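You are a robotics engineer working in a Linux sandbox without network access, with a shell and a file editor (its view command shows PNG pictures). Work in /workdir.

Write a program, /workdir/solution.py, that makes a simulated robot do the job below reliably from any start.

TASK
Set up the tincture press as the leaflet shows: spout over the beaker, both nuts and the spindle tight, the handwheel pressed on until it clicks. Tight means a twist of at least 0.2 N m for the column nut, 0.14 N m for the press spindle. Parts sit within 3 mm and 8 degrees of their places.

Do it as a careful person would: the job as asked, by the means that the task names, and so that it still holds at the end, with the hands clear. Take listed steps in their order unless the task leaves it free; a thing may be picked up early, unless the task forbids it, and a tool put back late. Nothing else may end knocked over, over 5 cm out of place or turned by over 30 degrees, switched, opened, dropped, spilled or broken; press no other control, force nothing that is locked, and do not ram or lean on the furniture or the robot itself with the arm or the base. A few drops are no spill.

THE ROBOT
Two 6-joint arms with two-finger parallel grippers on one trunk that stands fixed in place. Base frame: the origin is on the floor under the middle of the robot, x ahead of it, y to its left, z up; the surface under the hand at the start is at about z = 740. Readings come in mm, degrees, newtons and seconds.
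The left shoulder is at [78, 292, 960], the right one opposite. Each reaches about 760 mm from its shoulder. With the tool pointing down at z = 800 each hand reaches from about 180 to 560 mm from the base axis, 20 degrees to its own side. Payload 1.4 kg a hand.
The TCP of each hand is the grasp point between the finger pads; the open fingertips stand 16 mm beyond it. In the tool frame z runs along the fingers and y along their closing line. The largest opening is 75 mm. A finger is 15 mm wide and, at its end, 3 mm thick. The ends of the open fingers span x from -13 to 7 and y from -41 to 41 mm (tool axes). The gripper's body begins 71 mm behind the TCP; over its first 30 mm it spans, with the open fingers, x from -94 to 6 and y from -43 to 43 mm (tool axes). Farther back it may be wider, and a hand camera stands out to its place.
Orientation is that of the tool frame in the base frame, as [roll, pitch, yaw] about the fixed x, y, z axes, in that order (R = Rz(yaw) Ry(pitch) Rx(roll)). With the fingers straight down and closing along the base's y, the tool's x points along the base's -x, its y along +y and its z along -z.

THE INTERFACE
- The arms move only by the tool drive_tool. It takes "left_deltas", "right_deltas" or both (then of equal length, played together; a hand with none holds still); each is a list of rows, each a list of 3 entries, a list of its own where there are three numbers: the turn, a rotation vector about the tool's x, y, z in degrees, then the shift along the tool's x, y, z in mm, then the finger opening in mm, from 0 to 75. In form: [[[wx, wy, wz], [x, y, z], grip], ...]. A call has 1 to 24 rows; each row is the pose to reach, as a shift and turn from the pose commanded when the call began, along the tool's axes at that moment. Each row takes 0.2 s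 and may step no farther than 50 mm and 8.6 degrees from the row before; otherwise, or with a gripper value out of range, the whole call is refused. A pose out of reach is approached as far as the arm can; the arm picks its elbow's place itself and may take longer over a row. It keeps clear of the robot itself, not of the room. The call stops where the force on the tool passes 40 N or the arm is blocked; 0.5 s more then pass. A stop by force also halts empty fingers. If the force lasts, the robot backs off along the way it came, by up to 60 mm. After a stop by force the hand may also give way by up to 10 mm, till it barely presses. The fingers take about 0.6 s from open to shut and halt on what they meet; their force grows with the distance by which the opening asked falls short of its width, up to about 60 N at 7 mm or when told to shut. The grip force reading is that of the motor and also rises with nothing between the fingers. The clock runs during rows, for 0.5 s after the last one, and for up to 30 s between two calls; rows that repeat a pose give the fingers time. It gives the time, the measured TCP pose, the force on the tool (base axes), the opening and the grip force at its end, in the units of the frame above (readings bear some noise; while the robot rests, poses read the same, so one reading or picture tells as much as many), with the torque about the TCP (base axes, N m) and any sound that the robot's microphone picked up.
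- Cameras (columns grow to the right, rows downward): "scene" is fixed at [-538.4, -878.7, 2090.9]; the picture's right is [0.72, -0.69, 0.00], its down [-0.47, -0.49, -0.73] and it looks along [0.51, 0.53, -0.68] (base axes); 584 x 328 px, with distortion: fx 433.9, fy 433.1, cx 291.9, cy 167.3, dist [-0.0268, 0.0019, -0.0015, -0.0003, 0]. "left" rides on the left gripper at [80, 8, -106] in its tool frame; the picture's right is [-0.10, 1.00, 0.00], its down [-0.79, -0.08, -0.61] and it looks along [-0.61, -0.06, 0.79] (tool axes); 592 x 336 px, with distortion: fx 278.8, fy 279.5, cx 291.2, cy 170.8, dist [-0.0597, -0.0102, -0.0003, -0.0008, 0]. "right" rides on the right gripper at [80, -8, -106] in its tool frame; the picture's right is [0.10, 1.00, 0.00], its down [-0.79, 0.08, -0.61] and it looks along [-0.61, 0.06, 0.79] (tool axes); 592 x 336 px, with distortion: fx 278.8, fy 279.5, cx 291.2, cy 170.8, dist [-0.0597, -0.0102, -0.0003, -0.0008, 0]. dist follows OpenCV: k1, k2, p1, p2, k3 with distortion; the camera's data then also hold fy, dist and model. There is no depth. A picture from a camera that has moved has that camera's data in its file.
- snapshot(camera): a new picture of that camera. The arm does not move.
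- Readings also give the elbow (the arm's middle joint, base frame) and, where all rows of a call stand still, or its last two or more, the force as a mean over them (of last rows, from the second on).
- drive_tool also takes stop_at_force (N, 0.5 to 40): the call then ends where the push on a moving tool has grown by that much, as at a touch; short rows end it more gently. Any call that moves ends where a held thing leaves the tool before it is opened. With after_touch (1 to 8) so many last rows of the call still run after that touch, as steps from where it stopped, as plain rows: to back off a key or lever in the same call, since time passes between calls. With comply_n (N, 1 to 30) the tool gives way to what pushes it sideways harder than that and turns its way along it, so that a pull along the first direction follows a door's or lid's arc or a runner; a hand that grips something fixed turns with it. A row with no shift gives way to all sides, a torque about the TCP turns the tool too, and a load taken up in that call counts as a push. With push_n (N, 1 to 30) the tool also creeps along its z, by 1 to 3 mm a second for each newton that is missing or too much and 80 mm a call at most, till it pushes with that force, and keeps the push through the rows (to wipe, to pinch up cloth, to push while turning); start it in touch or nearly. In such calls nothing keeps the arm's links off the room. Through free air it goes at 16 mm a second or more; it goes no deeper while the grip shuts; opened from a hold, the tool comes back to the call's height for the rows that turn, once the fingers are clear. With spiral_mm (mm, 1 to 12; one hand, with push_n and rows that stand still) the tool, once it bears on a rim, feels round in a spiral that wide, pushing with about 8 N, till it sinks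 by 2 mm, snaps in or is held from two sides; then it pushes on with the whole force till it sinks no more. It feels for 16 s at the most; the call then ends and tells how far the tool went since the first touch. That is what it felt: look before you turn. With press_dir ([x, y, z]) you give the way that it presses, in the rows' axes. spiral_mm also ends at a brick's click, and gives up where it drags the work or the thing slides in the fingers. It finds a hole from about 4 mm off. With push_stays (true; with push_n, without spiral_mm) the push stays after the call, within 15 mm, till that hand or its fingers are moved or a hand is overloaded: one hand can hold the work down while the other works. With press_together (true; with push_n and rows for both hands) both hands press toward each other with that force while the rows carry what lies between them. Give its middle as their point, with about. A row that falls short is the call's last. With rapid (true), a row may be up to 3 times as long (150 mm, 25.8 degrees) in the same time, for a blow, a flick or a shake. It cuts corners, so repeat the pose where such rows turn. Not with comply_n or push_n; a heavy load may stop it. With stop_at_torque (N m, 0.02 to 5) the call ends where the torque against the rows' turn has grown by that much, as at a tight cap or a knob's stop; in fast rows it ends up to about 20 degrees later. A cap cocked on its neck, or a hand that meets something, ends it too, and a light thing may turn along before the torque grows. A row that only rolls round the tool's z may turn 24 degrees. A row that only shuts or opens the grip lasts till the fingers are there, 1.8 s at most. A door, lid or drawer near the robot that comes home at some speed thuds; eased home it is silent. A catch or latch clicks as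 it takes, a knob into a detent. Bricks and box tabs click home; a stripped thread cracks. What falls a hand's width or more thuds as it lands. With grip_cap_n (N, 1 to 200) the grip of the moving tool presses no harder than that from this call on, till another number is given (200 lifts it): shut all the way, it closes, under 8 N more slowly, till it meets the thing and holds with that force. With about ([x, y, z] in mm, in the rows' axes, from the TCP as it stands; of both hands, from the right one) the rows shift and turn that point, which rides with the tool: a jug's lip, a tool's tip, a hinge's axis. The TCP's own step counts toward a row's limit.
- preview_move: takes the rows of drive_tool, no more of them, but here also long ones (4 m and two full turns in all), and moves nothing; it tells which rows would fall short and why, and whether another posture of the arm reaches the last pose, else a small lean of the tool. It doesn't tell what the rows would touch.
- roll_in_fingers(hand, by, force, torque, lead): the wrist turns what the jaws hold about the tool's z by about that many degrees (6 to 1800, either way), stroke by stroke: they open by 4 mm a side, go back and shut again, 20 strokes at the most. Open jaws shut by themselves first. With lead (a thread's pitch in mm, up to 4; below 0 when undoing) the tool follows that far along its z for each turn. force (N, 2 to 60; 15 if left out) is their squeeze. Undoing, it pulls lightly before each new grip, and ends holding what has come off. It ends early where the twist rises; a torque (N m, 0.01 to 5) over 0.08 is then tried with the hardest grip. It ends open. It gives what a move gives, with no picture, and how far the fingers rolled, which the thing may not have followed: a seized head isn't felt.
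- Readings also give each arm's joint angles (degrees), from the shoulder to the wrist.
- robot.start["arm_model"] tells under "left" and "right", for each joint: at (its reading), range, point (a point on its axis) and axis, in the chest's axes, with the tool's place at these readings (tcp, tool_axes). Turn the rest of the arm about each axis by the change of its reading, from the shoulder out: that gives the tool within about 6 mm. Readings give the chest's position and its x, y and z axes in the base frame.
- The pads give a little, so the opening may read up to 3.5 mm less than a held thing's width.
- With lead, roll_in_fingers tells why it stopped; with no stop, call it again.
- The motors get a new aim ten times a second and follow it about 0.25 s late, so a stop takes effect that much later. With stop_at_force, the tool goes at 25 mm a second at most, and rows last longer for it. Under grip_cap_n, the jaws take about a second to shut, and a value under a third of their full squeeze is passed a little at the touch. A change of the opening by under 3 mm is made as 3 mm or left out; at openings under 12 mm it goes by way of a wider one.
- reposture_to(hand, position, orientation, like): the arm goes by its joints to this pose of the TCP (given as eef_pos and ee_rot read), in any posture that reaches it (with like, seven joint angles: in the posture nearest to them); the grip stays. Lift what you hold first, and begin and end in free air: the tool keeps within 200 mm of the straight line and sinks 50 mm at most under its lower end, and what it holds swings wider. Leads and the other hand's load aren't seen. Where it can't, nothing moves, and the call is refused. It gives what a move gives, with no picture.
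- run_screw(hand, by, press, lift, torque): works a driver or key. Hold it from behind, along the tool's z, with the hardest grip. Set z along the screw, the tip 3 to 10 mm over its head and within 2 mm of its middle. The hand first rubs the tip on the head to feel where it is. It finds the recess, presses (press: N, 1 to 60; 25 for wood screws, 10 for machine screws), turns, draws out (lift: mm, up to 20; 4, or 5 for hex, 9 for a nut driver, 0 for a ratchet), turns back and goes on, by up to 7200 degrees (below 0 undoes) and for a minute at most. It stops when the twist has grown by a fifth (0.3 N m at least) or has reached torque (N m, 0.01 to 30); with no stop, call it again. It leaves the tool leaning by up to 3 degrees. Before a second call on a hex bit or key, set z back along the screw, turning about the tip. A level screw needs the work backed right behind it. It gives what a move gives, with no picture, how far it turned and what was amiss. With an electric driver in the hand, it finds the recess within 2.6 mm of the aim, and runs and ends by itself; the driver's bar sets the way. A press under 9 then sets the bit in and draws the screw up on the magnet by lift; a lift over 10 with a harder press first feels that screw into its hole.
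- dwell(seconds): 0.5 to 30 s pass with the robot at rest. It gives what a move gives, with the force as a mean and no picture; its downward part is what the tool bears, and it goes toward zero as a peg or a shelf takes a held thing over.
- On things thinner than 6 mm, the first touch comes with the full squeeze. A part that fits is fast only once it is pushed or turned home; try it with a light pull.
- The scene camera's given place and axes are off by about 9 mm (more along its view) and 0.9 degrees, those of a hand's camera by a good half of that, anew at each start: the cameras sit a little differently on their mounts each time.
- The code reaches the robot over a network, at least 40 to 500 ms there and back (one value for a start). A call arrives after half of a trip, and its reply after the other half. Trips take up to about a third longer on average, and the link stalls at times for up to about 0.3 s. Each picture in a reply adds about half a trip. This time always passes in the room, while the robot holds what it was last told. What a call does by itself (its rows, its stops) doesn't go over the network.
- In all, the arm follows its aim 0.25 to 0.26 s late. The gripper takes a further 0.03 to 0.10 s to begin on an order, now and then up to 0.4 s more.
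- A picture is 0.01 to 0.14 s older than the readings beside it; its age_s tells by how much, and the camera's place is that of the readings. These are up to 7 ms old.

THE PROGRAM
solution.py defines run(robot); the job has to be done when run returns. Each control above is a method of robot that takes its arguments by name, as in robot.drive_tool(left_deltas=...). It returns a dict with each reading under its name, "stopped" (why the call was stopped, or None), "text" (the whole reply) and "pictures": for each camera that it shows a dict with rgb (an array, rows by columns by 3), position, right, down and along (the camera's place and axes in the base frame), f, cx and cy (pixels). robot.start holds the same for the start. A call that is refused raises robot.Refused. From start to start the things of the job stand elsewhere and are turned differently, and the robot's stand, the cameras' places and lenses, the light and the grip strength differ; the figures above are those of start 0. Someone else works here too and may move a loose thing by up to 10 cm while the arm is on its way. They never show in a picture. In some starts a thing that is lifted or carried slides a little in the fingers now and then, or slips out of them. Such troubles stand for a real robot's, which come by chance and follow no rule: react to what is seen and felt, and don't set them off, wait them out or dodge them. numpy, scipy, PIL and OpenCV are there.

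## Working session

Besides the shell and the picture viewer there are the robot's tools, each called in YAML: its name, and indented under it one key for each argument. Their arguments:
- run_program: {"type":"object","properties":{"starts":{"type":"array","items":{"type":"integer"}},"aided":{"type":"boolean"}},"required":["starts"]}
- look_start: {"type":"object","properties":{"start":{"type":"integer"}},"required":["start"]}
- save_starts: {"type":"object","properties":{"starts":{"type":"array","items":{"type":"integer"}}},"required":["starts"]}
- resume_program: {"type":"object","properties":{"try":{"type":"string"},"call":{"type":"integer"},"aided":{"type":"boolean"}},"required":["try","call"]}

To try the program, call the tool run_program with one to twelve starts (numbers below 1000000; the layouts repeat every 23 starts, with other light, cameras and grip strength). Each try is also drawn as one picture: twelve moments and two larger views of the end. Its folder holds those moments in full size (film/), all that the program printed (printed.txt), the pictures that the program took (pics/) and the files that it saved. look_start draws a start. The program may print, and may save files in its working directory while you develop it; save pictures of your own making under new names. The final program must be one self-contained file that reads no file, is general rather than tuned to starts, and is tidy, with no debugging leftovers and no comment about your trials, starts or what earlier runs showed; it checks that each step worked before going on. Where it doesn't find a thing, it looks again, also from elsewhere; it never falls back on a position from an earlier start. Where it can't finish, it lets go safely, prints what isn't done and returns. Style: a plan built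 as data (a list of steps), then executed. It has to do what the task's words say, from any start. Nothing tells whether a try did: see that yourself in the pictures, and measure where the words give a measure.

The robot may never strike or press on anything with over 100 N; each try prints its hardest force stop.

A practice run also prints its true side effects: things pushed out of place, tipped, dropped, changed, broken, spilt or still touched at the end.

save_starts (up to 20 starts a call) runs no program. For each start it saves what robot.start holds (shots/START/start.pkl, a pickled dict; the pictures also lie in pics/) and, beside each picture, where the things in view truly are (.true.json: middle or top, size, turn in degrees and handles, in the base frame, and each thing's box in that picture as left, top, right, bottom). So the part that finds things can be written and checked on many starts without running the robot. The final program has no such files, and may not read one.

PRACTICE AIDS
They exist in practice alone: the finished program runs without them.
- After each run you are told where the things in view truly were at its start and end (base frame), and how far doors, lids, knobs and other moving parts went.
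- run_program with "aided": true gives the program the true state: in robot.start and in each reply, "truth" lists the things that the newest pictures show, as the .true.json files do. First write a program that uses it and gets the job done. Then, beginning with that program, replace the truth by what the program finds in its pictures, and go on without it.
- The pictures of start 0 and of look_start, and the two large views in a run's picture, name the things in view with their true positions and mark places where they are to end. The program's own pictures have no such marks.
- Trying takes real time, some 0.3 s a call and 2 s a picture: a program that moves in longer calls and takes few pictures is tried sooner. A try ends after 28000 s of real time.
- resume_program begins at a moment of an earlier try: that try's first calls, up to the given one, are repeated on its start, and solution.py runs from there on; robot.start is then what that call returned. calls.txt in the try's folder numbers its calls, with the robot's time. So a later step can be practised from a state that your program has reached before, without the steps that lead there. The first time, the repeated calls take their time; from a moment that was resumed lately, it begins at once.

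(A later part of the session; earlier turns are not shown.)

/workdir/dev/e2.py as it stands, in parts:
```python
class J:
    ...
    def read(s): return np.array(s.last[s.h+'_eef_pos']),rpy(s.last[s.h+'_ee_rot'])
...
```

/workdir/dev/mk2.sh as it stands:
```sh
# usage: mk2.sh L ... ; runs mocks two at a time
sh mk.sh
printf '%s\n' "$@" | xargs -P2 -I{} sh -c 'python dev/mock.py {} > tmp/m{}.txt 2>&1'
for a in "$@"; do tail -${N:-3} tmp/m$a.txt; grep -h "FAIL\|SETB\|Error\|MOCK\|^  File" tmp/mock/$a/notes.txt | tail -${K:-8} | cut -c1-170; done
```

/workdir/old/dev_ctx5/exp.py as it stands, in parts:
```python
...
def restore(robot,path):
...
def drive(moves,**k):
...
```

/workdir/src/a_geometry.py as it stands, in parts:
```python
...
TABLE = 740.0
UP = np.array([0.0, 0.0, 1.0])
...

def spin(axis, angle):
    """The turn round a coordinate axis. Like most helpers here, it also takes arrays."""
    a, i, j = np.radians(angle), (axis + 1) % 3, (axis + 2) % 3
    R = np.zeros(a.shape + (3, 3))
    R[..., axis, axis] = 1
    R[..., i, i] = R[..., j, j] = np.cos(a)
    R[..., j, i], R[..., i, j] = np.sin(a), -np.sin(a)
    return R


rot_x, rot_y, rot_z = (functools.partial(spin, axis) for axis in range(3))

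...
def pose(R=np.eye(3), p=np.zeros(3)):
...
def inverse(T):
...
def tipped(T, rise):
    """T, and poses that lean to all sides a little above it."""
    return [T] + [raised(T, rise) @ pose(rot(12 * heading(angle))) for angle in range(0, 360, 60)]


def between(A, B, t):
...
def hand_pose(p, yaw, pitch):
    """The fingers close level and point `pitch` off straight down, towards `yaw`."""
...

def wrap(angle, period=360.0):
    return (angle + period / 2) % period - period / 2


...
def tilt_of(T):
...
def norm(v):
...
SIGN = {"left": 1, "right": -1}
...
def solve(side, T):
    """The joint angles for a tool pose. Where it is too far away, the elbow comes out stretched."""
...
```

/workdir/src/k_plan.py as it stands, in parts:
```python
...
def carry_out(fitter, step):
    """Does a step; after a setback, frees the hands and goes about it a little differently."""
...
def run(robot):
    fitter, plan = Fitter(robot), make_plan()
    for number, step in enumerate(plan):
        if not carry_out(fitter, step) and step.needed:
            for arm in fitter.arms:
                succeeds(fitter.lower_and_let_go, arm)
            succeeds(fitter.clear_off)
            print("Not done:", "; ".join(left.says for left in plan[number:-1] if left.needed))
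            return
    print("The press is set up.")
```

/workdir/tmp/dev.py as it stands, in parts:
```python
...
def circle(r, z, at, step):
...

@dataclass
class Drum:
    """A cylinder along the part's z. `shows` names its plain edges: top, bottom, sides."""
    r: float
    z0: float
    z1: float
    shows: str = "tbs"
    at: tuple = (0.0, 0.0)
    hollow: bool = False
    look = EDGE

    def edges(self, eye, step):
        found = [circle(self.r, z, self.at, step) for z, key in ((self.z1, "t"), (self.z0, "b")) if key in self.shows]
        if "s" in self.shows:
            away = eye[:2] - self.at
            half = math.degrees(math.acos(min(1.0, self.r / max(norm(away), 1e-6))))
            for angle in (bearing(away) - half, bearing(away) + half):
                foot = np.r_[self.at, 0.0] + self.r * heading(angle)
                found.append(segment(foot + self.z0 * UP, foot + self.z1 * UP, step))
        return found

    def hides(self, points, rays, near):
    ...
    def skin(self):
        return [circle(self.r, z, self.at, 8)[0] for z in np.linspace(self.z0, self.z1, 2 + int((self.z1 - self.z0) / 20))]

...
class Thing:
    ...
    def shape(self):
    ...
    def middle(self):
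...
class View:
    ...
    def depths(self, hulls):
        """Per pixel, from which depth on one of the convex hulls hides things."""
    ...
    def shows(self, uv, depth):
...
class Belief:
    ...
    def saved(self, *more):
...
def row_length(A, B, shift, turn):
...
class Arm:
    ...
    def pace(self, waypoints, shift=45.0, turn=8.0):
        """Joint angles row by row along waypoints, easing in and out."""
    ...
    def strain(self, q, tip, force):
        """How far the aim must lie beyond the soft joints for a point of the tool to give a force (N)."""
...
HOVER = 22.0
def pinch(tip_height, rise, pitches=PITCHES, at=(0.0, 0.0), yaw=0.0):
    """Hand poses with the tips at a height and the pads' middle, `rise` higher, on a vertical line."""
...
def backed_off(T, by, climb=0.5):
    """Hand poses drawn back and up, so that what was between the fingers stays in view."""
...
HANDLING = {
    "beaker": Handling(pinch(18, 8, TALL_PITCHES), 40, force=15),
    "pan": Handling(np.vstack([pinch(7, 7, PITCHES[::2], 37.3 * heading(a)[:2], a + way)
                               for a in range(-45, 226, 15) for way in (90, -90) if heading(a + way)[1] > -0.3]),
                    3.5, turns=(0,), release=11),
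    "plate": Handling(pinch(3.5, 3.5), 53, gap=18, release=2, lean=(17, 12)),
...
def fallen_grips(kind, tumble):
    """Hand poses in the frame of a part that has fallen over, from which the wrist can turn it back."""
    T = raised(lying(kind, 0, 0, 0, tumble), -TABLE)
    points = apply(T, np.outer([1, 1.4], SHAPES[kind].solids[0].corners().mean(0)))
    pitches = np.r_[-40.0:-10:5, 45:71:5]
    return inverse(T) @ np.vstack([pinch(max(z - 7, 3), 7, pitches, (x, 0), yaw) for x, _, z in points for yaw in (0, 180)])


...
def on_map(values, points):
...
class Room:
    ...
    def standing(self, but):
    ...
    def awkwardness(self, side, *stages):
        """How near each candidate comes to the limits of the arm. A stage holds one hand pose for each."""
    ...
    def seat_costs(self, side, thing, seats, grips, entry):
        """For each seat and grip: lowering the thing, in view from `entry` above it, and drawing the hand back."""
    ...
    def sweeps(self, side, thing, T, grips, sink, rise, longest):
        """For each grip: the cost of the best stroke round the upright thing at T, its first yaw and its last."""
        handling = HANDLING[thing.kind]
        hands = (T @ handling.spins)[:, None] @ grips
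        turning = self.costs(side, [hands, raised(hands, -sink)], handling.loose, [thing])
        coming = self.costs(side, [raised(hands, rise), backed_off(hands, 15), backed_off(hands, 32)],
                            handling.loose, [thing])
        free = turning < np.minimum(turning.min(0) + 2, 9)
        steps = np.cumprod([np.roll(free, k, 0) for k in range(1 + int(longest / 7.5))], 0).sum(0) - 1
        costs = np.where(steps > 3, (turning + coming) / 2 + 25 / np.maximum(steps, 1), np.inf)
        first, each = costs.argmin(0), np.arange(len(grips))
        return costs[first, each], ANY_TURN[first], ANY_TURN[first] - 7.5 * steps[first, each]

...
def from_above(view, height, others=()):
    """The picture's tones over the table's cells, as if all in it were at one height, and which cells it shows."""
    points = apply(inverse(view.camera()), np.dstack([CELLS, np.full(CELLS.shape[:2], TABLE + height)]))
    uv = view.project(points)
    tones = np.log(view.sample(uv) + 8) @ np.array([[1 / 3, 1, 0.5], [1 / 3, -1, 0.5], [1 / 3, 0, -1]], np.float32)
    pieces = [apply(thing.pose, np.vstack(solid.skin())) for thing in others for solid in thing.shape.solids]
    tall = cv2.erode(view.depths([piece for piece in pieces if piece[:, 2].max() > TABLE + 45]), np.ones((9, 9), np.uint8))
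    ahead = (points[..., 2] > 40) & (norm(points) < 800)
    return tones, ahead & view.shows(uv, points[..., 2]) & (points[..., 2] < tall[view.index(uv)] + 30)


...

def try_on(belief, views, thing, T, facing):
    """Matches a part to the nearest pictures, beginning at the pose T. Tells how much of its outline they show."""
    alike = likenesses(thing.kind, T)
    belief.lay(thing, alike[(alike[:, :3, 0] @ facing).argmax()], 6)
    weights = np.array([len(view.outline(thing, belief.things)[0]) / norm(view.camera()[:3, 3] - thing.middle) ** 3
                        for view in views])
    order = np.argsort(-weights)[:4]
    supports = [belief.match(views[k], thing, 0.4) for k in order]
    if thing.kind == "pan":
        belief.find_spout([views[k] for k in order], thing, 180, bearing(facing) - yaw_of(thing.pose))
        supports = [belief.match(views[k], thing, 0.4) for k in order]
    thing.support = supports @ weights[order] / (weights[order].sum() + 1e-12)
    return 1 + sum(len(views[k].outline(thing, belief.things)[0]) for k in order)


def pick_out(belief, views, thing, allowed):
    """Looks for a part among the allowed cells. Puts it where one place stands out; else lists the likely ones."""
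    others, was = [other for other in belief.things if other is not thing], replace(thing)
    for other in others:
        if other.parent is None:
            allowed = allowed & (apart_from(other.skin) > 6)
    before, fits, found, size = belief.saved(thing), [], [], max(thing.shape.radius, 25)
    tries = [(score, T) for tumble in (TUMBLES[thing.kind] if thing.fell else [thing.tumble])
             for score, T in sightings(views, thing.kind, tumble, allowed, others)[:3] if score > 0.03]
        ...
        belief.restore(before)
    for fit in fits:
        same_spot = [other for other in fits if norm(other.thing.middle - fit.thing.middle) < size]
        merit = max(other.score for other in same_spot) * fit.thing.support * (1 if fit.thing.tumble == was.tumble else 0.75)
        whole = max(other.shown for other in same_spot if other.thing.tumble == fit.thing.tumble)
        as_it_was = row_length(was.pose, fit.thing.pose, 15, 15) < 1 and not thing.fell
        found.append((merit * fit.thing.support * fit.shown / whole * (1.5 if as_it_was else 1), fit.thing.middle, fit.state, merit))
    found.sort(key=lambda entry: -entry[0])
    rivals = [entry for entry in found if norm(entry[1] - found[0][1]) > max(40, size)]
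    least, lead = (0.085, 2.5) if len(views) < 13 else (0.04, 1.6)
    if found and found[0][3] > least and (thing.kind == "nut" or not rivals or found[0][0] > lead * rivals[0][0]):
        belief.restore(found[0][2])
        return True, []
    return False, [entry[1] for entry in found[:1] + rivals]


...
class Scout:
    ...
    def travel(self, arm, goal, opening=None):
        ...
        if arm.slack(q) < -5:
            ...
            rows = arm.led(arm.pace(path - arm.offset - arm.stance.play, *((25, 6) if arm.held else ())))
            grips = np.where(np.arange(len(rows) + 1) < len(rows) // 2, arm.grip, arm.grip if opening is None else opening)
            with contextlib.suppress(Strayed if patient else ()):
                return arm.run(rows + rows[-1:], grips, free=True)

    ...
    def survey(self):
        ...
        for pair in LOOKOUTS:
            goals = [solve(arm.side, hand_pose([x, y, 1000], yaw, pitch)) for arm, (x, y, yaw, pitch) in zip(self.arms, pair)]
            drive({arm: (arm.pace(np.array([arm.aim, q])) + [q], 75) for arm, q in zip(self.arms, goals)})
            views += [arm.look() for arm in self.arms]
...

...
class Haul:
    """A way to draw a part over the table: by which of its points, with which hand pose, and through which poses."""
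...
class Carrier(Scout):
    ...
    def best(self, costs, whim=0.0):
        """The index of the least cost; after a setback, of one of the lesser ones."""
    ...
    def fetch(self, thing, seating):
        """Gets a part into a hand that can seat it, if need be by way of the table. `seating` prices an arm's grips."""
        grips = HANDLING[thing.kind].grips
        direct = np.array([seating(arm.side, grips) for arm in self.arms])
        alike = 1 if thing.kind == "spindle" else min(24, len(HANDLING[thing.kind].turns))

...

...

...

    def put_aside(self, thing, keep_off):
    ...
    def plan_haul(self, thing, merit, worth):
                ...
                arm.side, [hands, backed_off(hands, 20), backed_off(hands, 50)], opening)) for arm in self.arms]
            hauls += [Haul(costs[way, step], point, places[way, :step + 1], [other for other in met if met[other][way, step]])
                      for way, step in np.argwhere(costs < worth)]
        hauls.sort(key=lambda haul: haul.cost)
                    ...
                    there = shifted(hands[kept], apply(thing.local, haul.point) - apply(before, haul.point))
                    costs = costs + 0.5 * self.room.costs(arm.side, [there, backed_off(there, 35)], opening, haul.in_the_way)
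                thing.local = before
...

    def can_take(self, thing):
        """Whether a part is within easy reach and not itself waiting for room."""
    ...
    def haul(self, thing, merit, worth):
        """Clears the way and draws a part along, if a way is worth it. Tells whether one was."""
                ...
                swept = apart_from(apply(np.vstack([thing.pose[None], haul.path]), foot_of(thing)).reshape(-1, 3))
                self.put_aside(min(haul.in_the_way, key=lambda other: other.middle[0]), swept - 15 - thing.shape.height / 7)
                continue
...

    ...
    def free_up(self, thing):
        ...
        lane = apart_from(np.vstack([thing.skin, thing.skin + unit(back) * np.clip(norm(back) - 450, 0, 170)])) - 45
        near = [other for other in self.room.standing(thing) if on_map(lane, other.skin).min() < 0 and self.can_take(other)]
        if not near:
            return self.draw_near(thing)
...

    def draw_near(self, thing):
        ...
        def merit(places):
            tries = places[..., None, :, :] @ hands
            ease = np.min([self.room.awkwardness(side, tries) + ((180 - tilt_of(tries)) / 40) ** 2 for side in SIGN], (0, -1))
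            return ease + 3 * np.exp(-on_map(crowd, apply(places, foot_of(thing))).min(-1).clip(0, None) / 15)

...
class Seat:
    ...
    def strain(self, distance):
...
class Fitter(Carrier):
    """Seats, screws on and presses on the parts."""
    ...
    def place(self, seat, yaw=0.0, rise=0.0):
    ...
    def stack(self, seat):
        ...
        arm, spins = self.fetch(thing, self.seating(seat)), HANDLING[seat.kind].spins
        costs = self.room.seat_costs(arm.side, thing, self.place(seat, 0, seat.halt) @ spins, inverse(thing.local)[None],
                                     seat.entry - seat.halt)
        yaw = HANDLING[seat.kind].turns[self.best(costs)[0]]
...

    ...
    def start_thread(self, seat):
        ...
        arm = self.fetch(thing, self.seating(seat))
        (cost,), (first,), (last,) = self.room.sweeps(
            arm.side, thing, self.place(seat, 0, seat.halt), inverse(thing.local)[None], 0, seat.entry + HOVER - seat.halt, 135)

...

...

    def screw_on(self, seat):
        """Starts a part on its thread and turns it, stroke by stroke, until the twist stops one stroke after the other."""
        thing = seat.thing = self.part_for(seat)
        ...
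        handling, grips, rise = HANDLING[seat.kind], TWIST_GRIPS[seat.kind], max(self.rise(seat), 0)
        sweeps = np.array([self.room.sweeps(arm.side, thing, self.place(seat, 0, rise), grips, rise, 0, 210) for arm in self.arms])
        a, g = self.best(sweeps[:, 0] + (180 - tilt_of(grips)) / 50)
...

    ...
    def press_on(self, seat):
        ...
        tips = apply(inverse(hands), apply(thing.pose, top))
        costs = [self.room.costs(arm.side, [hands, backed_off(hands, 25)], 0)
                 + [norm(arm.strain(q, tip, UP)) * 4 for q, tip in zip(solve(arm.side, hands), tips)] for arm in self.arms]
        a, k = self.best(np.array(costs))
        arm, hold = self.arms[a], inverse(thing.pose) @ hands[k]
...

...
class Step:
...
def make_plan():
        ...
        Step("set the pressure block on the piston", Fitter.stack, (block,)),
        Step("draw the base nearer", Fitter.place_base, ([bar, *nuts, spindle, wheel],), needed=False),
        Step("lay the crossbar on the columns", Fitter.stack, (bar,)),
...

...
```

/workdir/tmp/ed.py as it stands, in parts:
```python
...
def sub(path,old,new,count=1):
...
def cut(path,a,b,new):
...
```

```bash
cd /workdir; cp -r src old/src_028b; cat > tmp/e29.py <<'E'
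from ed import *
s=open('/workdir/src/a_geometry.py').read()
doc='''"""Sets up the tincture press as its leaflet shows.

The hand cameras find the parts by their colours and outlines. A Kalman filter keeps the parts' poses together with
the errors of the soft arms, so that a held part can be lined up with its seat while the other hand's camera watches.
The job itself is the list of steps in `make_plan`. Each step checks its result and is done anew after a setback.
"""
'''
open('/workdir/src/a_geometry.py','w').write(doc+s)
sub('a_','''def spin(axis, angle):
    """The turn round a coordinate axis. Like most helpers here, it also takes arrays."""''','''def rot_round(axis, angle):
    """The turn round a coordinate axis. Like most helpers here, it also takes arrays."""''')
sub('a_','''rot_x, rot_y, rot_z = (functools.partial(spin, axis) for axis in range(3))''','''rot_x, rot_y, rot_z = (functools.partial(rot_round, axis) for axis in range(3))''')
sub('a_','''def wrap(angle, period=360.0):
    return (angle + period / 2) % period - period / 2''','''def wrap(angle):
    return (angle + 180.0) % 360.0 - 180.0''')
sub('b_','''        return [circle(self.r, z, self.at, 8)[0] for z in np.linspace(self.z0, self.z1, 2 + int((self.z1 - self.z0) / 20))]''',
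'''        heights = np.linspace(self.z0, self.z1, 2 + int((self.z1 - self.z0) / 20))
        return [circle(self.r, z, self.at, 8)[0] for z in heights]''')
sub('f_','''    return inverse(T) @ np.vstack([pinch(max(z - 7, 3), 7, pitches, (x, 0), yaw) for x, _, z in points for yaw in (0, 180)])''',
'''    grips = [pinch(max(z - 7, 3), 7, pitches, (x, 0), yaw) for x, _, z in points for yaw in (0, 180)]
    return inverse(T) @ np.vstack(grips)''')
sub('g_','''    tall = cv2.erode(view.depths([piece for piece in pieces if piece[:, 2].max() > TABLE + 45]), np.ones((9, 9), np.uint8))
''','''    tall = view.depths([piece for piece in pieces if piece[:, 2].max() > TABLE + 45])
    tall = cv2.erode(tall, np.ones((9, 9), np.uint8))
''')
cut('g_','''@dataclass
class Fit:''','''def try_on(''','''@dataclass
class Fit:
    """A part as it may lie: its colour's score, how many points of its outline show, and the belief that follows."""
    thing: Thing
    score: float
    shown: int
    state: tuple
    merit: float = 0.0
    rank: float = 0.0

    def weigh(self, fits, was):
        """Judges it by itself and beside the other fits, given how the part lay before."""
        thing = self.thing
        same_spot = [fit for fit in fits if norm(fit.thing.middle - thing.middle) < max(thing.shape.radius, 25)]
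        whole = max(fit.shown for fit in same_spot if fit.thing.tumble == thing.tumble)
        as_it_was = row_length(was.pose, thing.pose, 15, 15) < 1 and not was.fell
        self.merit = max(fit.score for fit in same_spot) * thing.support * (1 if thing.tumble == was.tumble else 0.75)
        self.rank = self.merit * thing.support * self.shown / whole * (1.5 if as_it_was else 1)


''')
sub('g_','''    before, fits, found, size = belief.saved(thing), [], [], max(thing.shape.radius, 25)
''','''    before, fits = belief.saved(thing), []
''')
cut('g_','''    for fit in fits:
        same_spot = [other for other in fits if norm(other.thing.middle - fit.thing.middle) < size]''',None,'''    for fit in fits:
        fit.weigh(fits, was)
    if not fits:
        return False, []
    best, *others = sorted(fits, key=lambda fit: -fit.rank)
    rivals = [fit for fit in others if norm(fit.thing.middle - best.thing.middle) > max(40, thing.shape.radius)]
    least, lead = (0.085, 2.5) if len(views) < 13 else (0.04, 1.6)
    if best.merit > least and (thing.kind == "nut" or not rivals or best.rank > lead * rivals[0].rank):
        belief.restore(best.state)
        return True, []
    return False, [fit.thing.middle for fit in (best, *rivals)]
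''')
sub('h_','''            grips = np.where(np.arange(len(rows) + 1) < len(rows) // 2, arm.grip, arm.grip if opening is None else opening)
''','''            first_half = np.arange(len(rows) + 1) < len(rows) // 2
            grips = np.where(first_half, arm.grip, arm.grip if opening is None else opening)
''')
sub('h_','''            goals = [solve(arm.side, hand_pose([x, y, 1000], yaw, pitch)) for arm, (x, y, yaw, pitch) in zip(self.arms, pair)]
            drive({arm: (arm.pace(np.array([arm.aim, q])) + [q], 75) for arm, q in zip(self.arms, goals)})''',
'''            goals = {arm: solve(arm.side, hand_pose([x, y, 1000], yaw, pitch))
                     for arm, (x, y, yaw, pitch) in zip(self.arms, pair)}
            drive({arm: (arm.pace(np.array([arm.aim, q])) + [q], 75) for arm, q in goals.items()})''')
sub('i_','''            hauls += [Haul(costs[way, step], point, places[way, :step + 1], [other for other in met if met[other][way, step]])
                      for way, step in np.argwhere(costs < worth)]''','''            for way, step in np.argwhere(costs < worth):
                in_the_way = [other for other in met if met[other][way, step]]
                hauls.append(Haul(costs[way, step], point, places[way, :step + 1], in_the_way))''')
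sub('i_','''                    costs = costs + 0.5 * self.room.costs(arm.side, [there, backed_off(there, 35)], opening, haul.in_the_way)''',
'''                    stages = [there, backed_off(there, 35)]
                    costs = costs + 0.5 * self.room.costs(arm.side, stages, opening, haul.in_the_way)''')
sub('i_','''                self.put_aside(min(haul.in_the_way, key=lambda other: other.middle[0]), swept - 15 - thing.shape.height / 7)''',
'''                nearest = min(haul.in_the_way, key=lambda other: other.middle[0])
                self.put_aside(nearest, swept - 15 - thing.shape.height / 7)''')
sub('i_','''        near = [other for other in self.room.standing(thing) if on_map(lane, other.skin).min() < 0 and self.can_take(other)]''',
'''        near = [other for other in self.room.standing(thing)
                if on_map(lane, other.skin).min() < 0 and self.can_take(other)]''')
sub('i_','''        grips = HANDLING[thing.kind].grips
        spins = pose()[None] if thing.kind == "spindle" else HANDLING[thing.kind].spins[::1 + len(HANDLING[thing.kind].turns) // 16]
        hands = (spins[:, None] @ grips[::2]).reshape(-1, 4, 4)''','''        handling = HANDLING[thing.kind]
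        spins = pose()[None] if thing.kind == "spindle" else handling.spins[::1 + len(handling.turns) // 16]
        hands = (spins[:, None] @ handling.grips[::2]).reshape(-1, 4, 4)''')
sub('i_','''            ease = np.min([self.room.awkwardness(side, tries) + ((180 - tilt_of(tries)) / 40) ** 2 for side in SIGN], (0, -1))
''','''            slant = ((180 - tilt_of(tries)) / 40) ** 2
            ease = np.min([self.room.awkwardness(side, tries) + slant for side in SIGN], (0, -1))
''')
sub('j_','''        costs = self.room.seat_costs(arm.side, thing, self.place(seat, 0, seat.halt) @ spins, inverse(thing.local)[None],
                                     seat.entry - seat.halt)''','''        costs = self.room.seat_costs(arm.side, thing, self.place(seat, 0, seat.halt) @ spins,
                                     inverse(thing.local)[None], seat.entry - seat.halt)''')
sub('j_','''        (cost,), (first,), (last,) = self.room.sweeps(
            arm.side, thing, self.place(seat, 0, seat.halt), inverse(thing.local)[None], 0, seat.entry + HOVER - seat.halt, 135)''',
'''        _, (first,), (last,) = self.room.sweeps(arm.side, thing, self.place(seat, 0, seat.halt),
                                                inverse(thing.local)[None], 0, seat.entry + HOVER - seat.halt, 135)''')
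sub('j_','''"""Starts a part on its thread and turns it, stroke by stroke, until the twist stops one stroke after the other."""''',
'''"""Starts a part on its thread and turns it, stroke by stroke, until the twist stops several in a row."""''')
sub('j_','''        sweeps = np.array([self.room.sweeps(arm.side, thing, self.place(seat, 0, rise), grips, rise, 0, 210) for arm in self.arms])''',
'''        sweeps = np.array([self.room.sweeps(side, thing, self.place(seat, 0, rise), grips, rise, 0, 210)
                           for side in SIGN])''')
sub('j_','''        costs = [self.room.costs(arm.side, [hands, backed_off(hands, 25)], 0)
                 + [norm(arm.strain(q, tip, UP)) * 4 for q, tip in zip(solve(arm.side, hands), tips)] for arm in self.arms]''',
'''        costs = [self.room.costs(arm.side, [hands, backed_off(hands, 25)], 0)
                 + [norm(arm.strain(q, tip, UP)) * 4 for q, tip in zip(solve(arm.side, hands), tips)]
                 for arm in self.arms]''')
sub('k_','''    return [
        Step("find the parts", Fitter.survey),
        Step("draw the base near", Fitter.place_base, ([beaker, pan, plate, basket, herb, piston, block],), needed=False),''',
'''    lower, upper = [beaker, pan, plate, basket, herb, piston, block], [bar, *nuts, spindle, wheel]
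    return [
        Step("find the parts", Fitter.survey),
        Step("draw the base near", Fitter.place_base, (lower,), needed=False),''')
sub('k_','''([bar, *nuts, spindle, wheel],), needed=False),''','''(upper,), needed=False),''')
E
cd tmp && python e29.py; cd ..; awk 'length>120 {print FILENAME": "FNR": "length}' src/*.py; grep -n "wrap(" src/*.py dev/*.py | grep "wrap([^()]*,[^()]*)" | head; grep -n "[^_a-z.]spin(" src/*.py dev/*.py | head; cat tmp/mk2.out; sed -n 80,200p dev/exp.py
```

```text
traced(Fitter,'touch_down',lambda w,r,a,e,s,*x:rel(w,s),False);traced(Fitter,'ease_down',lambda w,r,a,e,s,*x:f'{r} '+rel(w,s)+' '+lagof(a),False)
_turn=Fitter.turn
def turn(self,arm,*a,**k):
    r=_turn(self,arm,*a,**k);W.tq=W.r.rep[arm.side+'_torque'];return r
Fitter.turn=turn
traced(Fitter,'stack',lambda w,r,s:rel(w,s),False)
traced(Fitter,'stroke',lambda w,r,a,s,T,g,f,l:f'{f-r:.0f}/{f-l:.0f} T{W.tq} '+rel(w,s),False);traced(Fitter,'recover');traced(Fitter,'start_thread')
def succeeds(action,*arguments):
    try:action(*arguments)
    except Setback as e:
        note('SETBACK',e,[f.name for f in traceback.extract_tb(e.__traceback__) if f.name not in('g','succeeds')]);return False
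    except Exception:
        note('SETBACK EXC',traceback.format_exc());return False
    return True
_carry=carry_out
def carry_out(fitter,step):
    W.w=fitter;k=W.plan.index(step)
    if W.steps is not None and k not in W.steps:return True
    W.tag=next((a.kind for a in step.arguments if isinstance(a,Seat)),step.action.__name__);keep(f'step{k:02d}.pkl');note('STEP',k,step.says);ok=_carry(fitter,step);note('DONE' if ok else 'FAILED',k,W.tag);return ok
_plan=make_plan
def make_plan():
    W.plan=_plan();W.seats=[s.arguments[0] for s in W.plan if s.arguments and isinstance(s.arguments[0],Seat)];return W.plan
_run=run
def run(robot):
    W.r=Spy(robot)
    try:
        if W.resume is None:_run(W.r)
        else:
            u=Up(open(W.resume,'rb'));u.link=Link(W.r);d=u.load();W.r.n=d['n'];make_plan()
            for s,o in zip(W.seats,d['seats']):s.thing=o.thing
            all(carry_out(d['w'],s) or not s.needed for s in W.plan[int(W.resume[-6:-4]):])
    except Exception:note(traceback.format_exc());print('EXC')
    note('END cpu',round(time.process_time()))
_regain=Arm.regain
def regain(self,q):
    note('# regain',self.side[0],'aim',self.aim,'dev',self.joints-self.aim-self.sag,'F',W.r.rep[self.side+'_ft_force'],W.r.rep[self.side+'_torque']);return _regain(self,q)
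Arm.regain=regain
traced(Carrier,'slip_off',lambda w,r,a:f'open{a.opening} '+' '.join(f"{t['name'][-5:]} z{t['centre'][2]-740:.0f} t{t['tilt']}" for t in W.r.last if t['name'] in('drip pan','drain plate')))
```

```bash
cd /workdir; sleep 60; cat tmp/mk2.out; ps aux | grep mock | head; tail -3 tmp/mock/3/notes.txt tmp/mock/7/notes.txt | cut -c1-200
```

```text
L3 t 1835 calls 844 pics 291 cpu 222 not home: [] 
  25   37    MOCK touch plate place_base -4.4
  27   40 SETBACK the jaws missed the plate ['place_base', 'haul', 'put_aside', 'take', 'reach_for', 'grasp']
L7 t 1837 calls 825 pics 284 cpu 226 not home: [] 
agent    18439  0.0  0.0   4320  2636 ?        S    06:58   0:00 grep mock
tail: option used in invalid context -- 3
```

```bash
cd /workdir; cat > tmp/e30.py <<'E'
from ed import *
sub('k_','''        if not carry_out(fitter, step) and step.needed:
''','''        if carry_out(fitter, step):
            print("Done:", step.says)
        elif step.needed:
''')
E
cd tmp && python e30.py; cd ..; tail -32 src/k_plan.py; N=1 K=4 sh dev/mk2.sh 11 16
```

```text
def succeeds(action, *arguments):
    try:
        action(*arguments)
    except Exception as setback:
        print("Setback:", setback)
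        return False
    return True


def carry_out(fitter, step):
    """Does a step; after a setback, frees the hands and goes about it a little differently."""
    for fitter.whim in (0.0, 0.5, 1.0, 1.5, 2.0)[:5 if step.needed else 3]:
        if succeeds(step.action, fitter, *step.arguments):
            return True
        any(succeeds(fitter.recover) for _ in range(3))
    return False


def run(robot):
    fitter, plan = Fitter(robot), make_plan()
    for number, step in enumerate(plan):
        if carry_out(fitter, step):
            print("Done:", step.says)
        elif step.needed:
            for arm in fitter.arms:
                succeeds(fitter.lower_and_let_go, arm)
            succeeds(fitter.clear_off)
            print("Not done:", "; ".join(left.says for left in plan[number:-1] if left.needed))
            return
    print("The press is set up.")
L11 t 1839 calls 797 pics 278 cpu 260 not home: [] 
L16 t 1862 calls 854 pics 283 cpu 184 not home: [] 
```

```bash
cd /workdir; cp solution.py old/solution_dev028.py; cat src/[a-y]_*.py > solution.py; python -m py_compile solution.py; cp -r src old/src_029; wc solution.py; head -22 solution.py; grep -n "truth\|open(\|pickle" solution.py; df -h /workdir | tail -1; du -sh runs
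```

```text
  2677  16093 132963 solution.py
"""Sets up the tincture press as its leaflet shows.

The hand cameras find the parts by their colours and outlines. A Kalman filter keeps the parts' poses together with
the errors of the soft arms, so that a held part can be lined up with its seat while the other hand's camera watches.
The job itself is the list of steps in `make_plan`. Each step checks its result and is done anew after a setback.
"""
import contextlib
import functools
import itertools
import math
import re
from dataclasses import dataclass, field, replace

import cv2
import numpy as np
from scipy.linalg import block_diag
from scipy.optimize import least_squares
from scipy.spatial.transform import Rotation

# ---------------------------------------------------------------- geometry (mm, degrees)

TABLE = 740.0
/dev/vda        252G   12G   70G  15% /
11G	runs
```

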